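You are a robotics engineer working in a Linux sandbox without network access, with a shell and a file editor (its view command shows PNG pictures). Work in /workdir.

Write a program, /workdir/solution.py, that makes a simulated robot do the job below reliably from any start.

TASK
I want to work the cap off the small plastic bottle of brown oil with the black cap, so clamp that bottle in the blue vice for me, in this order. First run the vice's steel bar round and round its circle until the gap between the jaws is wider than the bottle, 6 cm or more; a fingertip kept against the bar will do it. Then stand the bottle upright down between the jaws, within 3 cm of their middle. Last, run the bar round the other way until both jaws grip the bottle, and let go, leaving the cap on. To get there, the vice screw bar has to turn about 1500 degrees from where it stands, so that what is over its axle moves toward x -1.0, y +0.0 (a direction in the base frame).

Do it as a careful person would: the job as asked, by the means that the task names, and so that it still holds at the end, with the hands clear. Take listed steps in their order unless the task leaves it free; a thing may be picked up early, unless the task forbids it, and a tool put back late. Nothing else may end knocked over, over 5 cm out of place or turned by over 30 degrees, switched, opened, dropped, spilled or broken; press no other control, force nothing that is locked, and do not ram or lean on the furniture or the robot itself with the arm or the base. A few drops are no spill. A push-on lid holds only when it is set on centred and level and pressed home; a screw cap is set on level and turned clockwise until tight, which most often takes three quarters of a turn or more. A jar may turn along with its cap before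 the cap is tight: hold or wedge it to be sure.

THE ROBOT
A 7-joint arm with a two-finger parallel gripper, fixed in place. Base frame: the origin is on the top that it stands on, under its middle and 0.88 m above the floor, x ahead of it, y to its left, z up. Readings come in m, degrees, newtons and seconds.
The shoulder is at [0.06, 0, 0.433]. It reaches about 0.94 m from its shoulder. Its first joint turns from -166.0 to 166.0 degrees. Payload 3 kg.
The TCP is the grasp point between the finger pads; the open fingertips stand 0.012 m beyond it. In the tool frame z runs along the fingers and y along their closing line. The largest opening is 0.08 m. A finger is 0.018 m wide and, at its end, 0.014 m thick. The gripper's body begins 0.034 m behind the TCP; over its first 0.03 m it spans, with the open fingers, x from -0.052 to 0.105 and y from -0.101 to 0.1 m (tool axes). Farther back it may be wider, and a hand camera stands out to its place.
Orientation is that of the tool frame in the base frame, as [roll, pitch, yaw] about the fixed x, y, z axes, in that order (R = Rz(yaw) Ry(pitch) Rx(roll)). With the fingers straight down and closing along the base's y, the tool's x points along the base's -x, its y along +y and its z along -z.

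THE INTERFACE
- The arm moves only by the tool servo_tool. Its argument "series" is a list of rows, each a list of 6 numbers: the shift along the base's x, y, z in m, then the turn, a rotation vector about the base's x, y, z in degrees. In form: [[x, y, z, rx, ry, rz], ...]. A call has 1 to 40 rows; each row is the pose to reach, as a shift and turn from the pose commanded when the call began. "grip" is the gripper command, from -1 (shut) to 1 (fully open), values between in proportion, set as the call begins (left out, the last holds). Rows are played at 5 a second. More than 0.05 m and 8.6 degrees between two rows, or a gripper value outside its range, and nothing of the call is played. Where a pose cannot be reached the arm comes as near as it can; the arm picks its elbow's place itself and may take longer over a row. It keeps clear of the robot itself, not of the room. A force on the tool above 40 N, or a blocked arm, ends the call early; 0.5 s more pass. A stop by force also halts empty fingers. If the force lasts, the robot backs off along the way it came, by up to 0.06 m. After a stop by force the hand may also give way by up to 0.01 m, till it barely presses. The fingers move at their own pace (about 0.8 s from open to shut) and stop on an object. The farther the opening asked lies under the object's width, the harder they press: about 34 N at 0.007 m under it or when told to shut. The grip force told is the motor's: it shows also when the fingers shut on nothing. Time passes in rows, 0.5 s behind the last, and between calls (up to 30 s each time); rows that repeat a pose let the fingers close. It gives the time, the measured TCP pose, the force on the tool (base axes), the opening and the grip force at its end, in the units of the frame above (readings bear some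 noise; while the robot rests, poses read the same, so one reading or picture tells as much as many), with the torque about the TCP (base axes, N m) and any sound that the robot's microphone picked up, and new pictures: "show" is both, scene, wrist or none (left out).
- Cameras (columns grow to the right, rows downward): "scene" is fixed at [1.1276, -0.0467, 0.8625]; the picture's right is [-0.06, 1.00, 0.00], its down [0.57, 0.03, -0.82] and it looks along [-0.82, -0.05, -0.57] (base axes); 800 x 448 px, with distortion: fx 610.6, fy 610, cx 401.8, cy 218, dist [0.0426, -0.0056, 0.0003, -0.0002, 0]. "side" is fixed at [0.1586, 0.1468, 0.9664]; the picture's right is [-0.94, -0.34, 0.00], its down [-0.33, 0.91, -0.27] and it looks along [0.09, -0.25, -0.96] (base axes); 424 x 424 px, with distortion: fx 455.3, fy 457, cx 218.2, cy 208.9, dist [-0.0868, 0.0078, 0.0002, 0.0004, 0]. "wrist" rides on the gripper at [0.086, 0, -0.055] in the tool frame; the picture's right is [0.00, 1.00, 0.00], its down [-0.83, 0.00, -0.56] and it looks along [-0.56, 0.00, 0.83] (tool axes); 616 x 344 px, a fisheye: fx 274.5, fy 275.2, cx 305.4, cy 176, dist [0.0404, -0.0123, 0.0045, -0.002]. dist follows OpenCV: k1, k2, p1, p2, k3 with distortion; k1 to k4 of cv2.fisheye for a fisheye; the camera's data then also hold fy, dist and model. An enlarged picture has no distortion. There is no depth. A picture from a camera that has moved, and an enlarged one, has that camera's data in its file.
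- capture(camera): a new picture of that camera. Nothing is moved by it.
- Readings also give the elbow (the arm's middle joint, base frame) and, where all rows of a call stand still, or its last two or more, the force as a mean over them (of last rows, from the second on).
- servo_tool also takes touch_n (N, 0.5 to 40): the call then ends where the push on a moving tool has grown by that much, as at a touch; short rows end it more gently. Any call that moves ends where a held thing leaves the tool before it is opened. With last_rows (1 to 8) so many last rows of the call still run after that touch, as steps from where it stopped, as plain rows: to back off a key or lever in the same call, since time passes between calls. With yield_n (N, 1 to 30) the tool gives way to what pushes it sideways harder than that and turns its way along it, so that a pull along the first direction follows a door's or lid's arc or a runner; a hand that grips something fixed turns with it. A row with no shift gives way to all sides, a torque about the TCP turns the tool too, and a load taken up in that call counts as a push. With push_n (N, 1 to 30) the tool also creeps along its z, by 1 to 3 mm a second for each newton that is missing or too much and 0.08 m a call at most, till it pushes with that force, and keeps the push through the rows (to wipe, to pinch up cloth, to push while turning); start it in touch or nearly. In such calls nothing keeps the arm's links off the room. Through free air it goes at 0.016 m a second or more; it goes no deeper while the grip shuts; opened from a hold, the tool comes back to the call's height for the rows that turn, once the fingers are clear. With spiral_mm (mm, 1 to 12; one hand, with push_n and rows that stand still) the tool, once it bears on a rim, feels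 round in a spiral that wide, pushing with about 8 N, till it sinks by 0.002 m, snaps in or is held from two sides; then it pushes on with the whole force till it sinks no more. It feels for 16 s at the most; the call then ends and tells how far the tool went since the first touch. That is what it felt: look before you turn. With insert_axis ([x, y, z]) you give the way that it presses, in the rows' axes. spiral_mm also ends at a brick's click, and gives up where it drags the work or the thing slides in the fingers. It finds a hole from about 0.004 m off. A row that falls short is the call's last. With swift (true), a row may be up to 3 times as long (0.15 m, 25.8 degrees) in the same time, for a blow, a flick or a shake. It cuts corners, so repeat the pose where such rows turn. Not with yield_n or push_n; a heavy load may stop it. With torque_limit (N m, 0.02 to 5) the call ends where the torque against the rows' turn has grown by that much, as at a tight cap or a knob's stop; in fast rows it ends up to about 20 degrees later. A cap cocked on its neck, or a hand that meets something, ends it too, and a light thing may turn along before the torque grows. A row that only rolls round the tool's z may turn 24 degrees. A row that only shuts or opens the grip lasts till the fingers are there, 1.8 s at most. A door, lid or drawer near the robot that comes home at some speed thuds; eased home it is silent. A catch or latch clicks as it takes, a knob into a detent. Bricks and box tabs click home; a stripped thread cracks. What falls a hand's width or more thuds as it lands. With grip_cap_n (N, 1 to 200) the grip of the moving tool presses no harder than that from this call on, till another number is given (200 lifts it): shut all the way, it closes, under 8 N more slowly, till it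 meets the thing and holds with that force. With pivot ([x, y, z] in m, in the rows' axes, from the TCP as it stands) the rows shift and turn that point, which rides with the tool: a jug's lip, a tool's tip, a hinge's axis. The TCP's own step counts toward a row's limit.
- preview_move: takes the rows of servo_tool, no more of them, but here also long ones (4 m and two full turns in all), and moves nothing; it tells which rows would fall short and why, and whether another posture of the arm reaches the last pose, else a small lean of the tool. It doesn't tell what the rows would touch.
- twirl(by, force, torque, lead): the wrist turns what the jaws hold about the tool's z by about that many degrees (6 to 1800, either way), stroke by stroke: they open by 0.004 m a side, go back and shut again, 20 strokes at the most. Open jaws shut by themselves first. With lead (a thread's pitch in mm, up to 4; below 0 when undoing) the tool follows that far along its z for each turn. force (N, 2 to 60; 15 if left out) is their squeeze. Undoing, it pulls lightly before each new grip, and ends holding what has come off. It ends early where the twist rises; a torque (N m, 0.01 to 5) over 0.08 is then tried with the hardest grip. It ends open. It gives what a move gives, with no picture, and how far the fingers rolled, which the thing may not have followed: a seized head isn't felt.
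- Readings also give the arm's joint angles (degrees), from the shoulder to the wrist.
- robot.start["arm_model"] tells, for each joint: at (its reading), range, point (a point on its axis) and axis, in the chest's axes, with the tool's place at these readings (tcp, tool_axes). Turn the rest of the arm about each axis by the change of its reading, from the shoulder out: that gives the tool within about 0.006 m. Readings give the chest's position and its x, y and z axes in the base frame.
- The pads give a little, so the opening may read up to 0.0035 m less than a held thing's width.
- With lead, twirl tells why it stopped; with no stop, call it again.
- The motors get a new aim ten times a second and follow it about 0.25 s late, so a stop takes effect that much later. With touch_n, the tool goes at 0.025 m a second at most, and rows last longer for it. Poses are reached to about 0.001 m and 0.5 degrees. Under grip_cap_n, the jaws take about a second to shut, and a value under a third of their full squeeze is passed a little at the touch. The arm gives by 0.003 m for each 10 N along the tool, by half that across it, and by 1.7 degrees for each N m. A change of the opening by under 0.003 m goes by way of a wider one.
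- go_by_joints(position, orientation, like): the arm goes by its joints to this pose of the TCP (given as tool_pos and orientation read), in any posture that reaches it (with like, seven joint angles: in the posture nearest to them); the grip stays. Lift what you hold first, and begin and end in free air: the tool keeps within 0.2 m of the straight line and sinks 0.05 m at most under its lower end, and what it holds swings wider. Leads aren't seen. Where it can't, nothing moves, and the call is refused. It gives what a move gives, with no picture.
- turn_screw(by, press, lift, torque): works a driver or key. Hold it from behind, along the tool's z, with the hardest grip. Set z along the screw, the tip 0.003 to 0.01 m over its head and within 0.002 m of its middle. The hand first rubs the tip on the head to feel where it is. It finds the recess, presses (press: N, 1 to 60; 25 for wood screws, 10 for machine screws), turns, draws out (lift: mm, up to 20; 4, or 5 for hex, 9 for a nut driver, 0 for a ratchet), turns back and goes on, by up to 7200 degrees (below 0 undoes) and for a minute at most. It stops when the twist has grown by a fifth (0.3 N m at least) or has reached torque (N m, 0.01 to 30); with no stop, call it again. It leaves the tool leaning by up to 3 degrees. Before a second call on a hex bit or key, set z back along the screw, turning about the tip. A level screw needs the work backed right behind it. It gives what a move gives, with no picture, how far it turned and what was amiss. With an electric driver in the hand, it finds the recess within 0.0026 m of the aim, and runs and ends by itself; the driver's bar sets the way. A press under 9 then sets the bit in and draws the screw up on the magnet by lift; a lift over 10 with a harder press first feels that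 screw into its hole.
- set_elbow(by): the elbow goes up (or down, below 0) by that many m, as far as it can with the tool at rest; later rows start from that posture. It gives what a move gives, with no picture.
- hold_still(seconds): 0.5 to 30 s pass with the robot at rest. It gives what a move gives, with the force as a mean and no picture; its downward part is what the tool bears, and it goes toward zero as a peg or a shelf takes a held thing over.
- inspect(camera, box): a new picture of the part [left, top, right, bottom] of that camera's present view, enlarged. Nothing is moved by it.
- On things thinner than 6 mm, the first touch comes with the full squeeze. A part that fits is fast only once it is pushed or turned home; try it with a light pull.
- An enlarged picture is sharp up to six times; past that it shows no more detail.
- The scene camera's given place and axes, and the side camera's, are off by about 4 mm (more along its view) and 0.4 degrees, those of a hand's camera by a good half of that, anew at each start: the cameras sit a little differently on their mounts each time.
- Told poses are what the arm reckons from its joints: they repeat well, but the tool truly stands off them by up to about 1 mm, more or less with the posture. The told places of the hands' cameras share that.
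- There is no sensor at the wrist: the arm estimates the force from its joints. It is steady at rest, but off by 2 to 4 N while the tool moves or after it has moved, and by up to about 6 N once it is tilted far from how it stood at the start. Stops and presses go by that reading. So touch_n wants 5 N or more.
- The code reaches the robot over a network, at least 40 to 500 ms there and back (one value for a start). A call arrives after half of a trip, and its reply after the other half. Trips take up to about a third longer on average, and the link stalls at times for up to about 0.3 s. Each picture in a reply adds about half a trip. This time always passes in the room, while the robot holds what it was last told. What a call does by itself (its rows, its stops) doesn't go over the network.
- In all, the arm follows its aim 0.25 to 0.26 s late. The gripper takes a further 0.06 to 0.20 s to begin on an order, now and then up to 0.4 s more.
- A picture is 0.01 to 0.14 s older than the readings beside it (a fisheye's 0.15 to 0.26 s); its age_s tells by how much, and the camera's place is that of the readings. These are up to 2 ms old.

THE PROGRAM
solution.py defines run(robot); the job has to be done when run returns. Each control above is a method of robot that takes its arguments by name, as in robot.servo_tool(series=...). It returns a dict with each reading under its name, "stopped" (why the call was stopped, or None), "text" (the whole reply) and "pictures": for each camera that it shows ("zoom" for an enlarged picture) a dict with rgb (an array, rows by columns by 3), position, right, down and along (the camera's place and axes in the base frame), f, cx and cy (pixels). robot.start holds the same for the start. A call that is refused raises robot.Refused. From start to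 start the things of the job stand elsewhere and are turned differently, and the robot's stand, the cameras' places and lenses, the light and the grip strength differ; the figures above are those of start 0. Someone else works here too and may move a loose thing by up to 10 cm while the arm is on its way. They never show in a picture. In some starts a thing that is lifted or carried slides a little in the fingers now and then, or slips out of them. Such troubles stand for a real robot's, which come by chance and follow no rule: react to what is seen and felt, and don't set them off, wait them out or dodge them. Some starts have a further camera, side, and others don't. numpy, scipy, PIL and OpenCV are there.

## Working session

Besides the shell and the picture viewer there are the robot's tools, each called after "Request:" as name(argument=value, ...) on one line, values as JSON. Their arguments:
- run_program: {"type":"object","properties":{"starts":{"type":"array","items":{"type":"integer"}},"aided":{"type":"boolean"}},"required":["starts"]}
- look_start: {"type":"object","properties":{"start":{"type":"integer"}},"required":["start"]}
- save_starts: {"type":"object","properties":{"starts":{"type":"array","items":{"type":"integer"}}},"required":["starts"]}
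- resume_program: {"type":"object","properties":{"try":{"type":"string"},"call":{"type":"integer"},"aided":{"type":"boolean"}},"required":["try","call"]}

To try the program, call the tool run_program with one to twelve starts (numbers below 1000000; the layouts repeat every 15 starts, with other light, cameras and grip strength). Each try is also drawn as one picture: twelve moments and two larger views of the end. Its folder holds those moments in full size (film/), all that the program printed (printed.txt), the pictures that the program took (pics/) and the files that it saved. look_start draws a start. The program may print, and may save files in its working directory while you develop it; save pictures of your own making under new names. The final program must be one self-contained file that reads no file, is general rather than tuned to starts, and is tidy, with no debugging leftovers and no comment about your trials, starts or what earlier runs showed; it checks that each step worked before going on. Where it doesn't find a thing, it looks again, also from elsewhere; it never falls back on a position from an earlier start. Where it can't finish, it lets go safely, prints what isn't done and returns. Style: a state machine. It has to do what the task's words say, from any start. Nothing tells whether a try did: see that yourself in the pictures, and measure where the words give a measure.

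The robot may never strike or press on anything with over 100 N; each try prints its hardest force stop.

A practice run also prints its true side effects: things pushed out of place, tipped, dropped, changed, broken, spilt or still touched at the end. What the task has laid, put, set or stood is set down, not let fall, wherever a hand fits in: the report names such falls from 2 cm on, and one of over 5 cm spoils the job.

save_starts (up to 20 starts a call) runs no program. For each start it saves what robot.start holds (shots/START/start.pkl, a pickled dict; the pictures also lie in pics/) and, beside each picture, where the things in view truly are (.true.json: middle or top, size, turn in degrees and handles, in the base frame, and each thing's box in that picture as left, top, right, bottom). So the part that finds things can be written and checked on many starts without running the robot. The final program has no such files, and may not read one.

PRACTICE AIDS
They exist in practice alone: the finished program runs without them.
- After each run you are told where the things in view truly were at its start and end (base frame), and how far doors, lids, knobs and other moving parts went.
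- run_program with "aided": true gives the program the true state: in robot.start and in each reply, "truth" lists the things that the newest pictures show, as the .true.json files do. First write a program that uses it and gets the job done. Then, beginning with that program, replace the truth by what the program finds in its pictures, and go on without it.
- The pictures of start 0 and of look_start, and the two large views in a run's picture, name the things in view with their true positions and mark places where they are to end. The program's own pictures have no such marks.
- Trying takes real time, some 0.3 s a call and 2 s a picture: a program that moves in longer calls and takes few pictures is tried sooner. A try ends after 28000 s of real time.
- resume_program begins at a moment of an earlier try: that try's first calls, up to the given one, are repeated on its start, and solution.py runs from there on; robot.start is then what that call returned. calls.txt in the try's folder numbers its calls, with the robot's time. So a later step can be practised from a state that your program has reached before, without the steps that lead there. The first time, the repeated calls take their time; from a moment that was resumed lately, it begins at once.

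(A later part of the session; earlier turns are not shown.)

```bash
cd /workdir && sed -n 400,800p solution.py
```

```text
        self.travel(target, rotation)

    def rise(self, height=TRAVEL_HEIGHT):
        if self.position[2] < height - 0.005:
            self.travel(at_height(self.position, height))

    def look_down_on(self, place, height):
        """Bring the hand's camera straight over a place and take a picture."""
        self.rise()
        self.swing(at_height(place - CAMERA_OFFSET, height), LEANING, BENCH_POSTURE)
        return self.look()

    def set_down(self, height):
        """Lower what is held till it is borne from below. Tells whether that came near this TCP height."""
        lowest = at_height(self.position, height - 0.01)
        while self.holding and self.position[2] > lowest[2] and not self.move(lowest, step=0.004, touch_n=6):
            touch = self.position[2]
            self.nudge(-0.002 * UP)
            if self.position[2] > touch - 0.001:
                self.nudge(0.002 * UP)
                return self.holding and touch < height + 0.025
        return False

    def let_go(self):
        """Ease the grip first, so that the pads do not flick what they held; then open and draw back."""
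        self.grip(min(2 * (self.opening + 0.005) / FULL_OPENING - 1, OPEN))
        self.grip(OPEN)
        self.draw_back()

    def draw_back(self):
        self.travel(self.position - 0.07 * self.rotation[:, 2], step=0.02)


class Crank:
    """The shut fingertips at the vice's bar. Follows the bar's angle and the jaws' gap as it winds."""

    def __init__(self, arm, vice, bar):
        self.arm, self.vice = arm, replace(vice)
        self.hand = facing(vice, CRANK_DIP)
        self.finger = 90.0 if abs(bar - 90) > 50 else bar + np.copysign(50, 90 - bar)
        self.bar = bar if bar < self.finger else bar - 180      # the bar's arm that closing pushes on
        self.idle_force = np.zeros(3)

    def pushed(self, finger):
        """How far the bar turns if the fingertips go to this angle."""
        return np.clip(self.bar, finger + FINGER_LAG - 180, finger - FINGER_LAG) - self.bar

    def point(self, finger):
        return self.vice.hub + self.vice.out * LEAD * self.pushed(finger) + CRANK_RADIUS * self.vice.spoke(finger)

    def angle_for(self, gap):
        """The fingertips' angle at which the jaws will have this gap."""
        by = (gap - self.vice.gap) / LEAD
        return self.bar + by + (180 - FINGER_LAG if by > 0 else FINGER_LAG)

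    def reckon(self, near):
        """Update the angles and the gap from where the tool is, within half a turn of near."""
        offset = self.arm.position - self.vice.hub
        angle = np.degrees(np.arctan2(offset @ UP, offset @ self.vice.side))
        self.finger = near + (angle - near + 180) % 360 - 180
        by = self.pushed(self.finger)
        self.bar += by
        self.vice.gap += LEAD * by

    def high_pose(self):
        return at_height(self.vice.hub + 0.1 * self.vice.out, TRAVEL_HEIGHT), facing(self.vice, 40)

    def enter(self):
        """Put the fingertips into the bar's circle, beside the bar. Tells whether they got in, else backs out."""
        arm, start = self.arm, self.point(self.finger)
        arm.swing(*self.high_pose(), BAR_POSTURE)
        arm.travel(at_height(start + 0.08 * self.vice.out, 0.16), self.hand, grip=SHUT)
        arm.travel(start + 0.035 * self.vice.out, self.hand)
        inside = arm.move(start, self.hand, step=0.005, touch_n=10)
        self.idle_force = arm.force
        if not inside:
            self.back_out()
        return inside

    def wind(self, goal, step=15, **options):
        """Run the fingertips round to an angle. Tells whether they got there without a stop."""
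        longest = min(330, 36 * step)
        while abs(goal - self.finger) > 3:
            by = np.clip(goal - self.finger, -longest, longest)
            angles = self.finger + np.linspace(0, by, int(np.ceil(abs(by) / step)) + 1)[1:]
            arrived = self.arm.follow([self.point(angle) for angle in angles], self.hand, **options)
            self.reckon(self.finger + by / 2)
            if not arrived:
                return False
            if abs(by) < longest:
                break
        return True

    def resistance(self):
        """The force with which the bar resists closing."""
        return (self.arm.force - self.idle_force) @ self.vice.spoke(self.finger + 90)

    def tighten(self):
        """Push on in small steps. The jaws grip once the resistance is firm and does not fade at rest."""
        slack_steps = 0
        for _ in range(40):
            if self.resistance() >= GRIP_PUSH:
                self.arm.wait(4)
                if self.resistance() >= 0.85 * GRIP_PUSH:
                    return True
            slack_steps += self.resistance() < 0.45 * GRIP_PUSH
            if slack_steps > 5:
                break
            self.arm.nudge(self.point(self.finger - 2) - self.point(self.finger))
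            self.reckon(self.finger)
        return False

    def clamp(self, width):
        """Wind shut, briskly till near a thing of this width and then by feel. Tells whether the jaws grip."""
        if self.vice.gap > width + 0.003:
            self.wind(self.angle_for(width + 0.003))
        last = self.angle_for(min(width, self.vice.gap) - 0.005)
        for _ in range(20):
            if self.finger < last or self.wind(last, step=4, touch_n=10):
                break
            if self.tighten():
                return True
        return False

    def leave(self):
        """Take the fingertips off the bar, to the highest free part of its circle, and out."""
        free = np.linspace(self.bar + 40, self.bar + 140, 21)
        self.wind(free[np.sin(np.radians(free)).argmax()])
        self.back_out()

    def back_out(self):
        arm = self.arm
        arm.travel(arm.position + 0.035 * self.vice.out, self.hand, step=0.02)
        arm.travel(at_height(arm.position + 0.045 * self.vice.out, 0.16), self.hand)
        arm.travel(*self.high_pose(), grip=OPEN)


# ---------------------------------------------------------------- the job

class Job:
    """Each state is a method that does one step, checks it, and returns the next state (None: done)."""

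    STEPS = ["opening the vice", "standing the bottle between the jaws", "clamping the bottle"]
    MOST_VISITS = 8

    def __init__(self, robot):
        self.robot, self.arm = robot, Arm(robot)
        self.vice = None        # as last measured
        self.bar = None         # the bar's angle, as last measured
        self.cap = None         # the middle of the standing bottle's top, as last measured
        self.taken_at = None    # where the TCP was when it took the bottle
        self.visits = Counter()
        self.steps_done = 0

    def run(self):
        state = self.find_vice
        try:
            while state:
                self.visits[state.__name__] += 1
                if self.visits[state.__name__] > self.MOST_VISITS:
                    raise Trouble(f"the step {state.__name__} keeps coming round")
                state = state()
        except (Trouble, self.robot.Refused) as trouble:
            self.give_up(trouble)

    # ---- states: opening the vice

    def find_vice(self):
        for views in self.searches([View(picture) for picture in self.robot.start["pictures"].values()]):
            for guess in guess_vices(views):
                self.vice = measure_vice(self.arm.look_down_on(guess, LOOKOUT_HEIGHT))
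                if self.vice:
                    return self.check_gap
        raise Trouble("the vice was not found")

    def check_gap(self):
        self.survey_vice()
        if self.vice.gap < LEAST_GAP:
            self.steps_done = 0
            return self.open_vice
        print(f"The jaws stand {100 * self.vice.gap:.1f} cm apart.")
        self.steps_done = 1
        return self.find_bottle

    def open_vice(self):
        crank = Crank(self.arm, self.vice, self.bar)
        if crank.enter():
            crank.wind(crank.angle_for(WANTED_GAP))
            crank.leave()
        return self.check_gap

    # ---- states: standing the bottle between the jaws

    def find_bottle(self):
        for views in self.searches(self.views_of(self.vice.origin)):
            for guess in guess_caps(views):
                self.cap = self.hover_over(guess)
                if self.cap is not None:
                    return self.grasp_bottle
        raise Trouble("the bottle was not found standing upright anywhere")

    def grasp_bottle(self):
        arm, grasp = self.arm, self.cap - GRASP_DEPTH * UP
        arm.move(grasp, LEANING, step=0.01, touch_n=8)
        self.cap = measure_cap(arm.look(), self.cap)
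        if self.cap is None or level_distance(self.cap, grasp) > 0.006 or np.linalg.norm(arm.position - grasp) > 0.005:
            arm.draw_back()
            return self.find_bottle
        self.taken_at = arm.position
        arm.grip(SHUT)
        if abs(arm.opening - 2 * CAP_RADIUS) > 0.005:
            arm.let_go()
            return self.find_bottle
        return self.lift_bottle

    def lift_bottle(self):
        arm = self.arm
        if not self.carry_over(self.taken_at):
            return self.recover
        expected = self.cap + arm.position - self.taken_at
        cap = measure_cap(arm.look(), expected)
        has_slid = cap is None or np.linalg.norm(cap - expected) > 0.006
        return self.put_back if has_slid and self.visits["put_back"] < 2 else self.carry_bottle

    def carry_bottle(self):
        return self.stand_bottle if self.carry_over(self.vice.middle) else self.recover

    def stand_bottle(self):
        if self.stand_at(at_height(self.vice.middle, SLIDE_TOP + HANG)):
            return self.check_standing
        return self.put_back if self.arm.holding else self.recover

    def put_back(self):
        """Stand the bottle where it was taken from, for a fresh grip."""
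        if self.carry_over(self.arm.position) and self.carry_over(self.taken_at) and self.stand_at(self.taken_at):
            return self.check_gap
        if self.arm.holding:
            raise Trouble("the bottle could not be set down")
        return self.recover

    def recover(self):
        print("The bottle has slipped out of the fingers.")
        self.arm.let_go()
        return self.find_bottle

    def check_standing(self):
        if not self.bottle_in_vice():
            return self.check_gap
        self.steps_done = 2
        return self.close_vice

    # ---- states: clamping

    def close_vice(self):
        crank = Crank(self.arm, self.vice, self.bar)
        if not crank.enter():
            return self.check_standing
        gripped = crank.clamp(BOTTLE_WIDTH)
        crank.leave()
        return self.check_clamp if gripped else self.check_standing

    def check_clamp(self):
        if not self.bottle_in_vice() or abs(self.vice.gap - BOTTLE_WIDTH) > 0.004:
            return self.check_standing
        self.steps_done = 3
        return self.finish

    def finish(self):
        self.arm.rise(REST_HEIGHT)
        print(f"Done: the bottle stands clamped, cap on, with the jaws {100 * self.vice.gap:.1f} cm apart.")

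    def give_up(self, trouble):
        """Set down what is held, get the hand clear, and tell what is left to do."""
        arm = self.arm
        with suppress(Trouble, self.robot.Refused):
            if arm.holding:
                self.put_back()
            elif arm.position[2] < TRAVEL_HEIGHT - 0.02:
                arm.draw_back()
            arm.grip(OPEN)
            arm.rise(REST_HEIGHT)
        print(f"Stopped, as {trouble}. Not done: {', '.join(self.STEPS[self.steps_done:]) or 'moving clear'}.")

    # ---- what several states need

    def views_of(self, place):
        return [self.arm.look_down_on(place, LOOKOUT_HEIGHT), self.arm.look("scene")]

    def searches(self, first_views):
        """The given views, then fresh ones from one lookout after another."""
        yield first_views
        for lookout in LOOKOUTS:
            yield self.views_of(lookout)

    def survey_vice(self):
        """Measure the vice and its bar anew from above, and return the view used."""
        for out, side, up in ((0, 0, 0), (-0.02, 0, 0.03), (0.015, 0.02, 0.06), (0.03, -0.02, 0.02)):
            place = self.vice.middle + out * self.vice.out + side * self.vice.side
            view = self.arm.look_down_on(place, TRAVEL_HEIGHT + up)
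            vice = measure_vice(view)
            bar = measure_bar(view, vice) if vice else None
            if bar is not None:
                self.vice, self.bar = vice, bar
                return view
        raise Trouble("the vice's jaws and bar could not be made out")

    def bottle_in_vice(self):
        """Look whether the capped bottle stands upright on the slide, near the middle of the jaws."""
        view = self.survey_vice()
        expected = at_height(self.vice.middle, SLIDE_TOP + BOTTLE_HEIGHT)
        cap = measure_cap(view, expected)
        return cap is not None and level_distance(cap, expected) < 0.02 and abs(cap[2] - expected[2]) < 0.02

    def hover_over(self, guess):
        """Come down over a cap, looking anew at each stage. Returns the middle of its top, or None."""
        arm = self.arm
        arm.rise()
        for stage in range(4):
            height = max(guess[2] + 0.05, TRAVEL_HEIGHT) if stage == 0 else guess[2] + 0.05
            if not arm.move(at_height(guess - CAMERA_OFFSET, height), LEANING):
                return None
            cap = measure_cap(arm.look(), guess)
            if cap is None or abs(cap[2] - guess[2]) > 0.035:
                return None
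            # The cap's size tells its height less well than the bench does, where the bottle stands on that.
            if cap[2] < BOTTLE_HEIGHT + 0.009:
                cap[2] = BOTTLE_HEIGHT
            if stage > 0 and np.linalg.norm(cap - guess) < 0.006:
                return cap
            guess = cap
        return None

    def carry_over(self, place):
        """Bring the held bottle over a place, higher than the jaws. Tells whether it is still held."""
        arm, target = self.arm, at_height(place, CARRY_HEIGHT)
        if not arm.move(target, step=0.02) and arm.holding:
            arm.travel(target, step=0.01, touch_n=10)
        return arm.holding

    def stand_at(self, place):
        """Hold the bottle upright over a place of the TCP, set it down and let go. Tells whether it stands."""
        arm = self.arm
        view, expected = arm.look(), arm.position + GRASP_DEPTH * UP
        cap = measure_cap(view, expected)
        cap = expected if cap is None else cap
        tilt = np.clip(measure_tilt(view, cap), -20, 20)
        hand = turn([0, 1, 0], tilt if abs(tilt) > 3 else 0) @ arm.rotation
        arm.move(at_height(place + arm.position - cap, arm.position[2]), hand)
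        if not arm.set_down(place[2]):
            return False
        arm.let_go()
        return True


def run(robot):
    Job(robot).run()
```

View /workdir/runs/015_start265803/film.png

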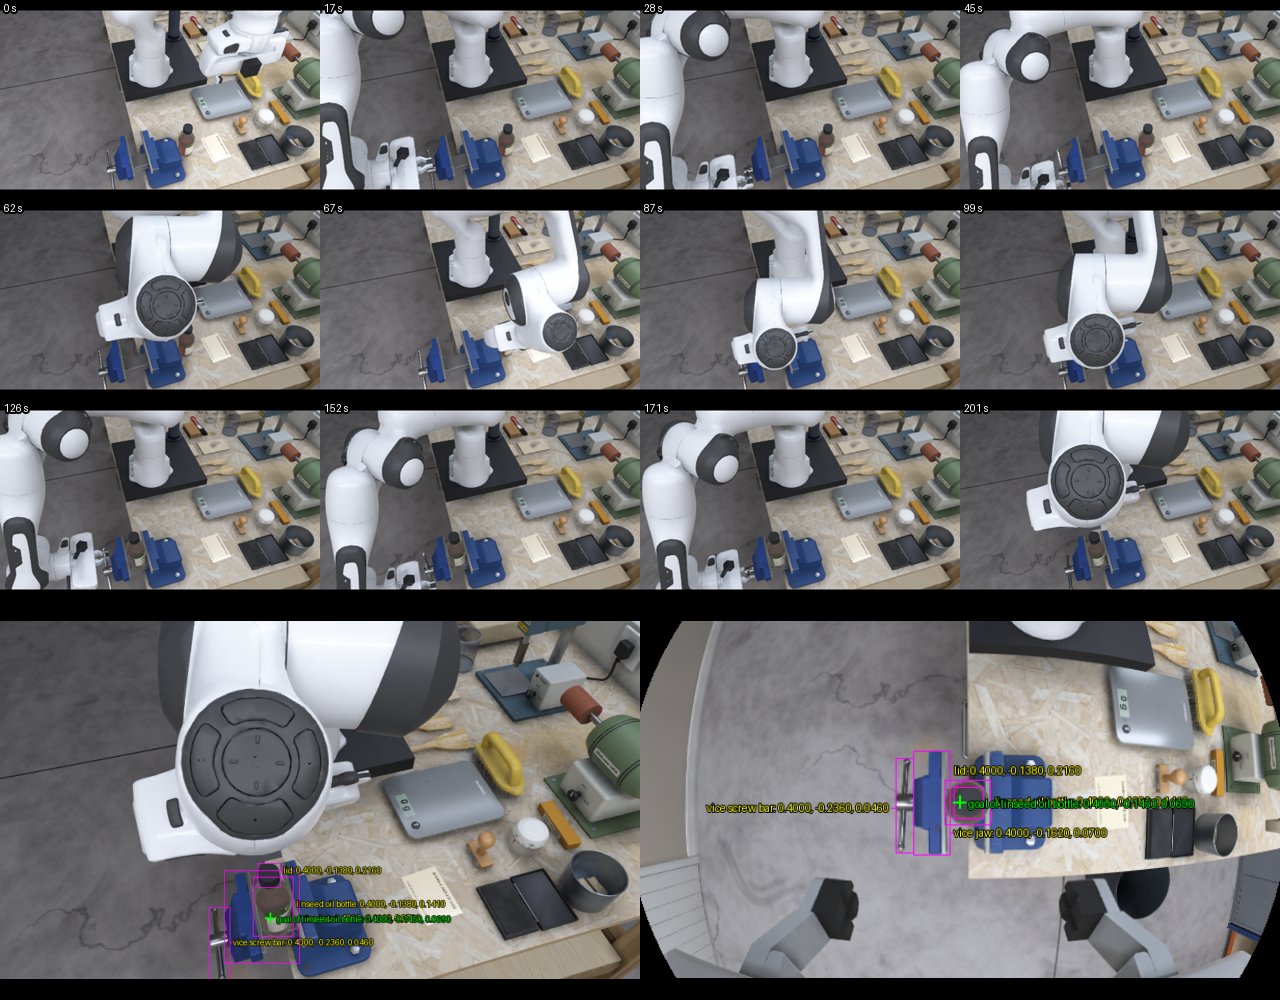

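Request:
run_program(starts=[314157,600013,820004,70017,455533,998879,123450,246811,369127,581738,790544,151511])

```text
start 314157: the program ran to its end; ended at 148 s after 74 calls; force stops 0; side effects: none; picture: runs/016_start314157/film.png
truly, at the start (base frame, m): vice screw bar middle [0.4, -0.23, 0.046], turned to 2700.0 degrees (shut 0.0, open 200.0); linseed oil bottle middle [0.379, 0.09, 0.079], turned -101.0 degrees; vice jaw middle [0.4, -0.155, 0.07], slid to 0.045 (shut 0.0, open 0.08)
truly, at the end (base frame, m): vice screw bar middle [0.4, -0.236, 0.046], turned to 3079.6 degrees (shut 0.0, open 200.0); linseed oil bottle middle [0.398, -0.138, 0.141], turned -105.0 degrees; vice jaw middle [0.4, -0.162, 0.07], slid to 0.0513 (shut 0.0, open 0.08); lid middle [0.398, -0.138, 0.216], turned -105.0 degrees
truly, parts that move: vice screw bar turns from 0 (shut) to 200 (open) degrees: 2700 at the start, 2700 to 4266.3 on the way, 3079.6 at the end; vice jaw slides from 0 (shut) to 80 (open) mm: 45 at the start, 45 to 71.1 on the way, 51.3 at the end; wax drawer slides from 0 (shut) to 330 (open) mm: 0 at the start, 0 to 0 on the way, 0 at the end; bench scale tare button slides from 0 (shut) to 2 (open) mm: -0 at the start, -0 to -0 on the way, -0 at the end; dial turns from 0 (shut) to 355 (open) degrees: 0 at the start, 0 to 0 on the way, 0 at the end; ink pad lid turns from 0 (shut) to 180 (open) degrees: 180 at the start, 180 to 180 on the way, 180 at the end
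The jaws stand 7.6 cm apart.
Done: the bottle stands clamped, cap on, with the jaws 5.6 cm apart.

start 600013: the program ran to its end; ended at 176 s after 101 calls; force stops 0; side effects: none; picture: runs/016_start600013/film.png
truly, at the start (base frame, m): vice screw bar middle [0.4, -0.23, 0.046], turned to 2700.0 degrees (shut 0.0, open 200.0); linseed oil bottle middle [0.373, 0.088, 0.079], turned 177.0 degrees; vice jaw middle [0.4, -0.155, 0.07], slid to 0.045 (shut 0.0, open 0.08); lid middle [0.373, 0.088, 0.154], turned 177.0 degrees; pasteboard care card middle [0.4, 0.155, 0.0], turned 4.0 degrees; bench scale tare button middle [0.255, 0.184, 0.019], slid to -0.0 (shut 0.0, open 0.002); rubber stamp middle [0.35, 0.28, 0.039], turned 0.0 degrees; ink pad middle [0.465, 0.274, 0.007], turned 0.0 degrees; dial middle [0.35, 0.38, 0.048], turned to 0.0 degrees (shut 0.0, open 355.0); ink pad lid middle [0.465, 0.347, 0.003], turned to 180.0 degrees (shut 0.0, open 180.0)
truly, at the end (base frame, m): vice screw bar middle [0.4, -0.236, 0.046], turned to 3079.7 degrees (shut 0.0, open 200.0); linseed oil bottle middle [0.4, -0.138, 0.141], turned 165.0 degrees; vice jaw middle [0.4, -0.162, 0.07], slid to 0.0513 (shut 0.0, open 0.08); lid middle [0.4, -0.138, 0.216], turned 165.0 degrees
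truly, parts that move: vice screw bar turns from 0 (shut) to 200 (open) degrees: 2700 at the start, 2700 to 4241.9 on the way, 3079.7 at the end; vice jaw slides from 0 (shut) to 80 (open) mm: 45 at the start, 45 to 70.7 on the way, 51.3 at the end; bench scale tare button slides from 0 (shut) to 2 (open) mm: -0 at the start, -0 to -0 on the way, -0 at the end; dial turns from 0 (shut) to 355 (open) degrees: 0 at the start, 0 to 0 on the way, 0 at the end; ink pad lid turns from 0 (shut) to 180 (open) degrees: 180 at the start, 180 to 180 on the way, 180 at the end; wax drawer slides from 0 (shut) to 330 (open) mm: 0 at the start, 0 to 0 on the way, 0 at the end
The jaws stand 7.5 cm apart.
Done: the bottle stands clamped, cap on, with the jaws 5.5 cm apart.

start 820004: the program ran to its end; ended at 190 s after 99 calls; force stops 0; side effects: none; picture: runs/016_start820004/film.png
truly, at the start (base frame, m): vice screw bar middle [0.4, -0.23, 0.046], turned to 2700.0 degrees (shut 0.0, open 200.0); linseed oil bottle middle [0.359, 0.049, 0.079], turned 88.0 degrees; vice jaw middle [0.4, -0.155, 0.07], slid to 0.045 (shut 0.0, open 0.08); lid middle [0.359, 0.049, 0.154], turned 88.0 degrees
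truly, at the end (base frame, m): vice screw bar middle [0.4, -0.237, 0.046], turned to 3080.4 degrees (shut 0.0, open 200.0); linseed oil bottle middle [0.4, -0.138, 0.141], turned 75.0 degrees; vice jaw middle [0.4, -0.162, 0.07], slid to 0.0513 (shut 0.0, open 0.08); lid middle [0.4, -0.138, 0.216], turned 75.0 degrees
truly, parts that move: vice screw bar turns from 0 (shut) to 200 (open) degrees: 2700 at the start, 2700 to 4281.3 on the way, 3080.4 at the end; vice jaw slides from 0 (shut) to 80 (open) mm: 45 at the start, 45 to 71.4 on the way, 51.3 at the end; wax drawer slides from 0 (shut) to 330 (open) mm: 0 at the start, 0 to 0 on the way, 0 at the end; bench scale tare button slides from 0 (shut) to 2 (open) mm: -0 at the start, -0 to -0 on the way, -0 at the end; dial turns from 0 (shut) to 355 (open) degrees: 0 at the start, 0 to 0 on the way, 0 at the end; ink pad lid turns from 0 (shut) to 180 (open) degrees: 180 at the start, 180 to 180 on the way, 180 at the end
The jaws stand 7.5 cm apart.
Done: the bottle stands clamped, cap on, with the jaws 5.5 cm apart.

start 70017: the program ran to its end; ended at 186 s after 78 calls; force stops 0; side effects: none; picture: runs/016_start70017/film.png
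truly, at the start (base frame, m): vice screw bar middle [0.4, -0.23, 0.046], turned to 2700.0 degrees (shut 0.0, open 200.0); linseed oil bottle middle [0.379, 0.09, 0.079], turned -101.0 degrees; vice jaw middle [0.4, -0.155, 0.07], slid to 0.045 (shut 0.0, open 0.08)
truly, at the end (base frame, m): vice screw bar middle [0.4, -0.236, 0.046], turned to 3080.1 degrees (shut 0.0, open 200.0); linseed oil bottle middle [0.4, -0.138, 0.141], turned -105.0 degrees; vice jaw middle [0.4, -0.162, 0.07], slid to 0.0513 (shut 0.0, open 0.08); lid middle [0.4, -0.138, 0.216], turned -105.0 degrees
truly, parts that move: vice screw bar turns from 0 (shut) to 200 (open) degrees: 2700 at the start, 2700 to 4273.3 on the way, 3080.1 at the end; vice jaw slides from 0 (shut) to 80 (open) mm: 45 at the start, 45 to 71.2 on the way, 51.3 at the end; wax drawer slides from 0 (shut) to 330 (open) mm: 0 at the start, 0 to 0 on the way, 0 at the end; bench scale tare button slides from 0 (shut) to 2 (open) mm: -0 at the start, -0 to -0 on the way, -0 at the end; dial turns from 0 (shut) to 355 (open) degrees: 0 at the start, 0 to 0 on the way, 0 at the end; ink pad lid turns from 0 (shut) to 180 (open) degrees: 180 at the start, 180 to 180 on the way, 180 at the end
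The jaws stand 7.6 cm apart.
Done: the bottle stands clamped, cap on, with the jaws 5.5 cm apart.

start 455533: the program ran to its end; ended at 174 s after 100 calls; force stops 0; side effects: none; picture: runs/016_start455533/film.png
truly, at the start (base frame, m): vice screw bar middle [0.4, -0.23, 0.046], turned to 2700.0 degrees (shut 0.0, open 200.0); linseed oil bottle middle [0.373, 0.088, 0.079], turned 177.0 degrees; vice jaw middle [0.4, -0.155, 0.07], slid to 0.045 (shut 0.0, open 0.08); lid middle [0.373, 0.088, 0.154], turned 177.0 degrees
truly, at the end (base frame, m): vice screw bar middle [0.4, -0.237, 0.046], turned to 3080.6 degrees (shut 0.0, open 200.0); linseed oil bottle middle [0.398, -0.138, 0.141], turned 165.0 degrees; vice jaw middle [0.4, -0.162, 0.07], slid to 0.0513 (shut 0.0, open 0.08); lid middle [0.398, -0.138, 0.216], turned 165.0 degrees
truly, parts that move: vice screw bar turns from 0 (shut) to 200 (open) degrees: 2700 at the start, 2700 to 4246.2 on the way, 3080.6 at the end; vice jaw slides from 0 (shut) to 80 (open) mm: 45 at the start, 45 to 70.8 on the way, 51.3 at the end; wax drawer slides from 0 (shut) to 330 (open) mm: 0 at the start, 0 to 0 on the way, 0 at the end; bench scale tare button slides from 0 (shut) to 2 (open) mm: -0 at the start, -0 to -0 on the way, -0 at the end; dial turns from 0 (shut) to 355 (open) degrees: 0 at the start, 0 to 0 on the way, 0 at the end; ink pad lid turns from 0 (shut) to 180 (open) degrees: 180 at the start, 180 to 180 on the way, 180 at the end
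The jaws stand 7.5 cm apart.
Done: the bottle stands clamped, cap on, with the jaws 5.6 cm apart.

start 998879: the program ran to its end; ended at 188 s after 101 calls; force stops 0; side effects: none; picture: runs/016_start998879/film.png
truly, at the start (base frame, m): vice screw bar middle [0.4, -0.23, 0.046], turned to 2700.0 degrees (shut 0.0, open 200.0); linseed oil bottle middle [0.359, 0.049, 0.079], turned 88.0 degrees; vice jaw middle [0.4, -0.155, 0.07], slid to 0.045 (shut 0.0, open 0.08); lid middle [0.359, 0.049, 0.154], turned 88.0 degrees; pasteboard care card middle [0.4, 0.155, 0.0], turned 4.0 degrees; rubber stamp middle [0.35, 0.28, 0.039], turned 0.0 degrees; ink pad middle [0.465, 0.274, 0.007], turned 0.0 degrees
truly, at the end (base frame, m): vice screw bar middle [0.4, -0.237, 0.046], turned to 3080.2 degrees (shut 0.0, open 200.0); linseed oil bottle middle [0.4, -0.138, 0.141], turned 75.0 degrees; vice jaw middle [0.4, -0.162, 0.07], slid to 0.0513 (shut 0.0, open 0.08); lid middle [0.4, -0.138, 0.216], turned 75.0 degrees
truly, parts that move: vice screw bar turns from 0 (shut) to 200 (open) degrees: 2700 at the start, 2700 to 4278 on the way, 3080.2 at the end; vice jaw slides from 0 (shut) to 80 (open) mm: 45 at the start, 45 to 71.3 on the way, 51.3 at the end; wax drawer slides from 0 (shut) to 330 (open) mm: 0 at the start, 0 to 0 on the way, 0 at the end; bench scale tare button slides from 0 (shut) to 2 (open) mm: -0 at the start, -0 to -0 on the way, -0 at the end; dial turns from 0 (shut) to 355 (open) degrees: 0 at the start, 0 to 0 on the way, 0 at the end; ink pad lid turns from 0 (shut) to 180 (open) degrees: 180 at the start, 180 to 180 on the way, 180 at the end
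The jaws stand 7.6 cm apart.
Done: the bottle stands clamped, cap on, with the jaws 5.5 cm apart.

start 123450: the program ran to its end; ended at 157 s after 86 calls; force stops 0; side effects: none; picture: runs/016_start123450/film.png
truly, at the start (base frame, m): vice screw bar middle [0.35, -0.23, 0.046], turned to 2700.0 degrees (shut 0.0, open 200.0); linseed oil bottle middle [0.317, 0.087, 0.079], turned -82.0 degrees; vice jaw middle [0.35, -0.155, 0.07], slid to 0.045 (shut 0.0, open 0.08)
truly, at the end (base frame, m): vice screw bar middle [0.35, -0.236, 0.046], turned to 3079.9 degrees (shut 0.0, open 200.0); linseed oil bottle middle [0.351, -0.138, 0.141], turned -75.0 degrees; vice jaw middle [0.35, -0.162, 0.07], slid to 0.0513 (shut 0.0, open 0.08); lid middle [0.351, -0.138, 0.216], turned -75.0 degrees
truly, parts that move: vice screw bar turns from 0 (shut) to 200 (open) degrees: 2700 at the start, 2700 to 4265.4 on the way, 3079.9 at the end; vice jaw slides from 0 (shut) to 80 (open) mm: 45 at the start, 45 to 71.1 on the way, 51.3 at the end; wax drawer slides from 0 (shut) to 330 (open) mm: 0 at the start, 0 to 0 on the way, 0 at the end; bench scale tare button slides from 0 (shut) to 2 (open) mm: -0 at the start, -0 to -0 on the way, -0 at the end; dial turns from 0 (shut) to 355 (open) degrees: 0 at the start, 0 to 0 on the way, 0 at the end; ink pad lid turns from 0 (shut) to 180 (open) degrees: 180 at the start, 180 to 180 on the way, 180 at the end
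The jaws stand 7.6 cm apart.
Done: the bottle stands clamped, cap on, with the jaws 5.5 cm apart.

start 246811: the program ran to its end; ended at 172 s after 94 calls; force stops 0; side effects: none; picture: runs/016_start246811/film.png
truly, at the start (base frame, m): vice screw bar middle [0.35, -0.23, 0.046], turned to 2700.0 degrees (shut 0.0, open 200.0); linseed oil bottle middle [0.336, 0.038, 0.079], turned -4.0 degrees; vice jaw middle [0.35, -0.155, 0.07], slid to 0.045 (shut 0.0, open 0.08); lid middle [0.336, 0.038, 0.154], turned -4.0 degrees; pasteboard care card middle [0.35, 0.155, 0.0], turned 4.0 degrees; rubber stamp middle [0.3, 0.28, 0.039], turned 0.0 degrees; ink pad middle [0.415, 0.274, 0.007], turned 0.0 degrees; bench scale tare button middle [0.205, 0.184, 0.019], slid to -0.0 (shut 0.0, open 0.002); dial middle [0.3, 0.38, 0.048], turned to 0.0 degrees (shut 0.0, open 355.0); ink pad lid middle [0.415, 0.347, 0.003], turned to 180.0 degrees (shut 0.0, open 180.0)
truly, at the end (base frame, m): vice screw bar middle [0.35, -0.237, 0.046], turned to 3080.7 degrees (shut 0.0, open 200.0); linseed oil bottle middle [0.35, -0.138, 0.141], turned -15.0 degrees; vice jaw middle [0.35, -0.162, 0.07], slid to 0.0513 (shut 0.0, open 0.08); lid middle [0.35, -0.138, 0.216], turned -15.0 degrees
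truly, parts that move: vice screw bar turns from 0 (shut) to 200 (open) degrees: 2700 at the start, 2700 to 4318.8 on the way, 3080.7 at the end; vice jaw slides from 0 (shut) to 80 (open) mm: 45 at the start, 45 to 72 on the way, 51.3 at the end; bench scale tare button slides from 0 (shut) to 2 (open) mm: -0 at the start, -0 to -0 on the way, -0 at the end; dial turns from 0 (shut) to 355 (open) degrees: 0 at the start, 0 to 0 on the way, 0 at the end; ink pad lid turns from 0 (shut) to 180 (open) degrees: 180 at the start, 180 to 180 on the way, 180 at the end; wax drawer slides from 0 (shut) to 330 (open) mm: 0 at the start, 0 to 0 on the way, 0 at the end
The jaws stand 7.5 cm apart.
Done: the bottle stands clamped, cap on, with the jaws 5.5 cm apart.

start 369127: the program ran to its end; ended at 170 s after 85 calls; force stops 0; side effects: none; picture: runs/016_start369127/film.png
truly, at the start (base frame, m): vice screw bar middle [0.35, -0.23, 0.046], turned to 2700.0 degrees (shut 0.0, open 200.0); linseed oil bottle middle [0.329, 0.073, 0.079], turned 174.0 degrees; vice jaw middle [0.35, -0.155, 0.07], slid to 0.045 (shut 0.0, open 0.08); lid middle [0.329, 0.073, 0.154], turned 174.0 degrees
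truly, at the end (base frame, m): vice screw bar middle [0.35, -0.236, 0.046], turned to 3079.9 degrees (shut 0.0, open 200.0); linseed oil bottle middle [0.347, -0.138, 0.141], turned 165.0 degrees; vice jaw middle [0.35, -0.162, 0.07], slid to 0.0513 (shut 0.0, open 0.08); lid middle [0.347, -0.138, 0.216], turned 165.0 degrees
truly, parts that move: vice screw bar turns from 0 (shut) to 200 (open) degrees: 2700 at the start, 2700 to 4260.6 on the way, 3079.9 at the end; vice jaw slides from 0 (shut) to 80 (open) mm: 45 at the start, 45 to 71 on the way, 51.3 at the end; wax drawer slides from 0 (shut) to 330 (open) mm: 0 at the start, 0 to 0 on the way, 0 at the end; bench scale tare button slides from 0 (shut) to 2 (open) mm: -0 at the start, -0 to -0 on the way, -0 at the end; dial turns from 0 (shut) to 355 (open) degrees: 0 at the start, 0 to 0 on the way, 0 at the end; ink pad lid turns from 0 (shut) to 180 (open) degrees: 180 at the start, 180 to 180 on the way, 180 at the end
The jaws stand 7.6 cm apart.
Done: the bottle stands clamped, cap on, with the jaws 5.5 cm apart.

start 581738: the program ran to its end; ended at 192 s after 89 calls; force stops 0; side effects: none; picture: runs/016_start581738/film.png
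truly, at the start (base frame, m): vice screw bar middle [0.35, -0.23, 0.046], turned to 2700.0 degrees (shut 0.0, open 200.0); linseed oil bottle middle [0.322, 0.056, 0.079], turned 5.0 degrees; vice jaw middle [0.35, -0.155, 0.07], slid to 0.045 (shut 0.0, open 0.08); lid middle [0.322, 0.056, 0.154], turned 5.0 degrees
truly, at the end (base frame, m): vice screw bar middle [0.35, -0.236, 0.046], turned to 3079.8 degrees (shut 0.0, open 200.0); linseed oil bottle middle [0.35, -0.138, 0.141], turned 15.0 degrees; vice jaw middle [0.35, -0.162, 0.07], slid to 0.0513 (shut 0.0, open 0.08); lid middle [0.35, -0.138, 0.216], turned 15.0 degrees
truly, parts that move: vice screw bar turns from 0 (shut) to 200 (open) degrees: 2700 at the start, 2700 to 4258.2 on the way, 3079.8 at the end; vice jaw slides from 0 (shut) to 80 (open) mm: 45 at the start, 45 to 71 on the way, 51.3 at the end; wax drawer slides from 0 (shut) to 330 (open) mm: 0 at the start, 0 to 0 on the way, 0 at the end; bench scale tare button slides from 0 (shut) to 2 (open) mm: -0 at the start, -0 to -0 on the way, -0 at the end; dial turns from 0 (shut) to 355 (open) degrees: 0 at the start, 0 to 0 on the way, 0 at the end; ink pad lid turns from 0 (shut) to 180 (open) degrees: 180 at the start, 180 to 180 on the way, 180 at the end
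The jaws stand 7.6 cm apart.
Done: the bottle stands clamped, cap on, with the jaws 5.5 cm apart.

start 790544: the program ran to its end; ended at 225 s after 99 calls; force stops 0; side effects: none; picture: runs/016_start790544/film.png
truly, at the start (base frame, m): vice screw bar middle [0.4, -0.23, 0.046], turned to 2700.0 degrees (shut 0.0, open 200.0); linseed oil bottle middle [0.359, 0.049, 0.079], turned 88.0 degrees; vice jaw middle [0.4, -0.155, 0.07], slid to 0.045 (shut 0.0, open 0.08); lid middle [0.359, 0.049, 0.154], turned 88.0 degrees; pasteboard care card middle [0.4, 0.155, 0.0], turned 4.0 degrees
truly, at the end (base frame, m): vice screw bar middle [0.4, -0.237, 0.046], turned to 3080.2 degrees (shut 0.0, open 200.0); linseed oil bottle middle [0.4, -0.138, 0.141], turned 75.0 degrees; vice jaw middle [0.4, -0.162, 0.07], slid to 0.0513 (shut 0.0, open 0.08); lid middle [0.4, -0.138, 0.216], turned 75.0 degrees
truly, parts that move: vice screw bar turns from 0 (shut) to 200 (open) degrees: 2700 at the start, 2700 to 4279.7 on the way, 3080.2 at the end; vice jaw slides from 0 (shut) to 80 (open) mm: 45 at the start, 45 to 71.3 on the way, 51.3 at the end; wax drawer slides from 0 (shut) to 330 (open) mm: 0 at the start, 0 to 0 on the way, 0 at the end; bench scale tare button slides from 0 (shut) to 2 (open) mm: -0 at the start, -0 to -0 on the way, -0 at the end; dial turns from 0 (shut) to 355 (open) degrees: 0 at the start, 0 to 0 on the way, 0 at the end; ink pad lid turns from 0 (shut) to 180 (open) degrees: 180 at the start, 180 to 180 on the way, 180 at the end
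The jaws stand 7.5 cm apart.
Done: the bottle stands clamped, cap on, with the jaws 5.5 cm apart.

start 151511: the program ran to its end; ended at 154 s after 78 calls; force stops 0; side effects: none; picture: runs/016_start151511/film.png
truly, at the start (base frame, m): vice screw bar middle [0.45, -0.23, 0.046], turned to 2700.0 degrees (shut 0.0, open 200.0); linseed oil bottle middle [0.407, 0.075, 0.079], turned -102.0 degrees; vice jaw middle [0.45, -0.155, 0.07], slid to 0.045 (shut 0.0, open 0.08); lid middle [0.407, 0.075, 0.154], turned -102.0 degrees; pasteboard care card middle [0.45, 0.155, 0.0], turned 4.0 degrees
truly, at the end (base frame, m): vice screw bar middle [0.45, -0.237, 0.046], turned to 3081.6 degrees (shut 0.0, open 200.0); linseed oil bottle middle [0.449, -0.138, 0.141], turned -105.0 degrees; vice jaw middle [0.45, -0.162, 0.07], slid to 0.0514 (shut 0.0, open 0.08); lid middle [0.449, -0.138, 0.216], turned -105.0 degrees
truly, parts that move: vice screw bar turns from 0 (shut) to 200 (open) degrees: 2700 at the start, 2700 to 4294.3 on the way, 3081.6 at the end; vice jaw slides from 0 (shut) to 80 (open) mm: 45 at the start, 45 to 71.6 on the way, 51.4 at the end; wax drawer slides from 0 (shut) to 330 (open) mm: 0 at the start, 0 to 0 on the way, 0 at the end; bench scale tare button slides from 0 (shut) to 2 (open) mm: -0 at the start, -0 to -0 on the way, -0 at the end; dial turns from 0 (shut) to 355 (open) degrees: 0 at the start, 0 to 0 on the way, 0 at the end; ink pad lid turns from 0 (shut) to 180 (open) degrees: 180 at the start, 180 to 180 on the way, 180 at the end
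The jaws stand 7.5 cm apart.
Done: the bottle stands clamped, cap on, with the jaws 5.5 cm apart.
```

```bash
cd /workdir && python3 - <<'E'
import glob,os
from PIL import Image, ImageDraw
ds=sorted(glob.glob('runs/016_*'))
W,H=320,220
M=Image.new('RGB',(4*W,6*H))
for i,d in enumerate(ds):
    f=sorted(glob.glob(d+'/film/*.png'))[-1]
    im=Image.open(f).convert('RGB')
    w,h=im.size
    a=im.crop((int(.12*w),int(.3*h),int(.12*w+.7*h*W/H),h)).resize((W,H),Image.LANCZOS)
    ImageDraw.Draw(a).text((3,3),d.split('start')[1],fill=(255,255,0))
    p=sorted(glob.glob(d+'/pics/*wrist*.png'))[-1]
    im=Image.open(p).convert('RGB'); w,h=im.size
    b=im.crop((w//2-128,h//2-88,w//2+128,h//2+88)).resize((W,H),Image.LANCZOS)
    M.paste(a,((i%2)*2*W,(i//2)*H)); M.paste(b,((i%2)*2*W+W,(i//2)*H))
M.save('/tmp/end016.png')
E
md5sum solution.py
```

```text
feb6a3ba984865206ad18f578240d3ff  solution.py
```

View /tmp/end016.png

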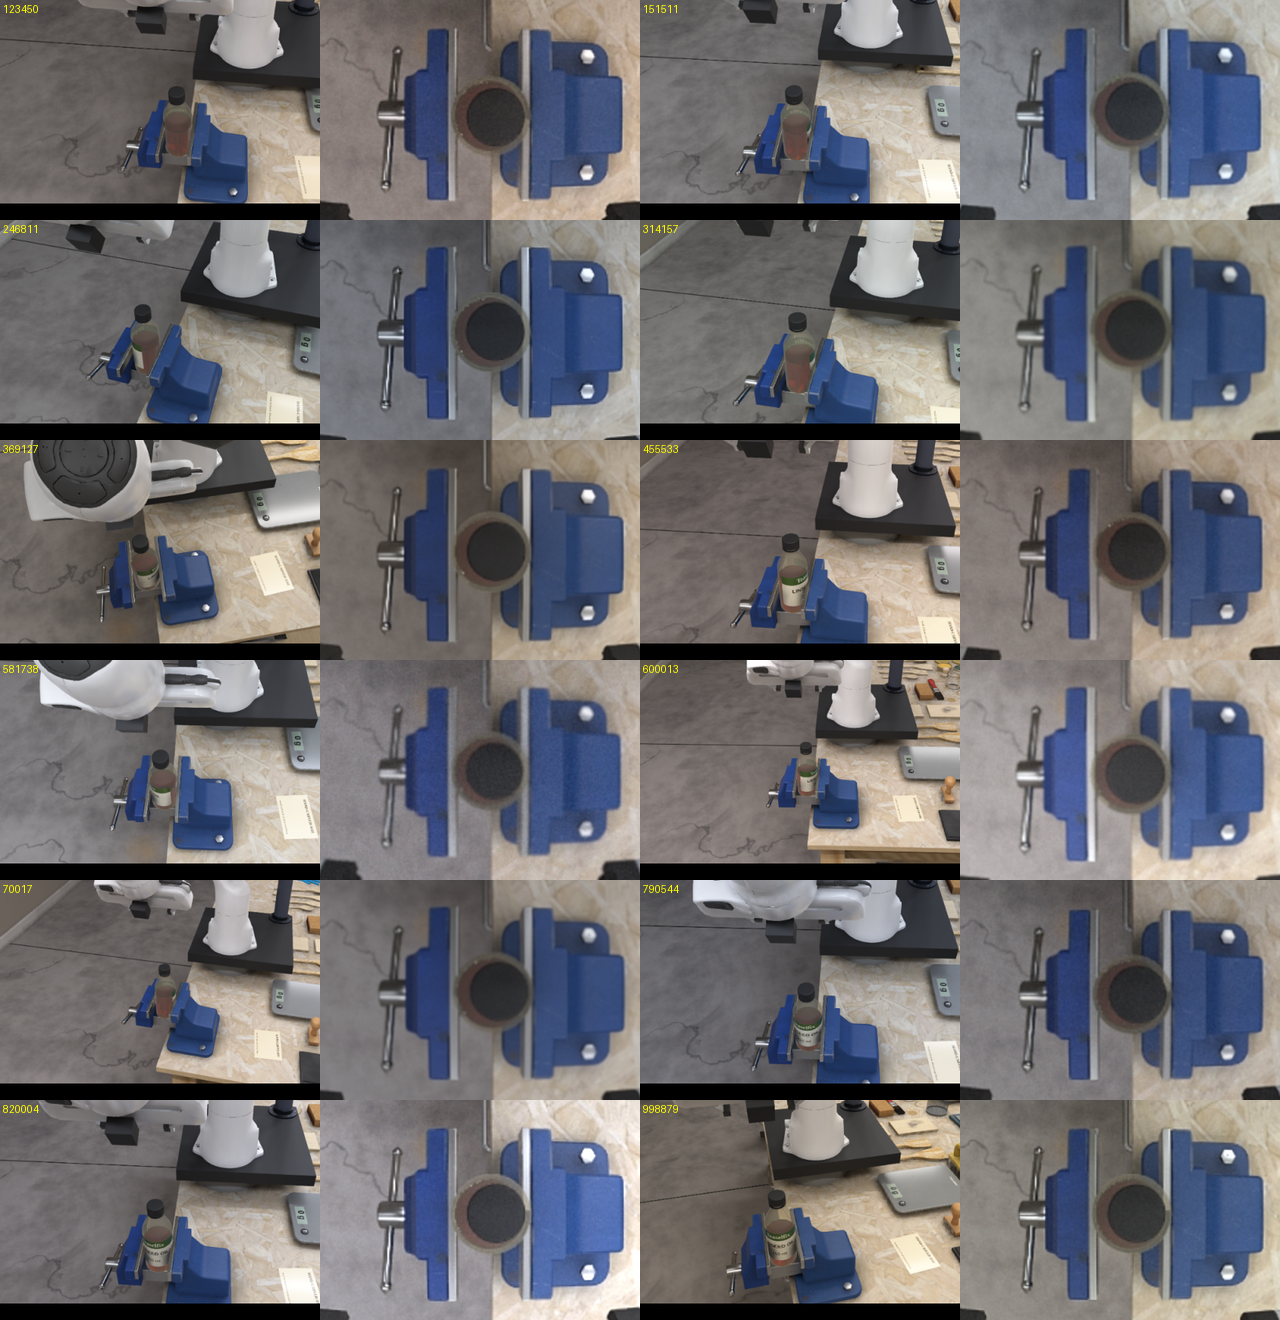

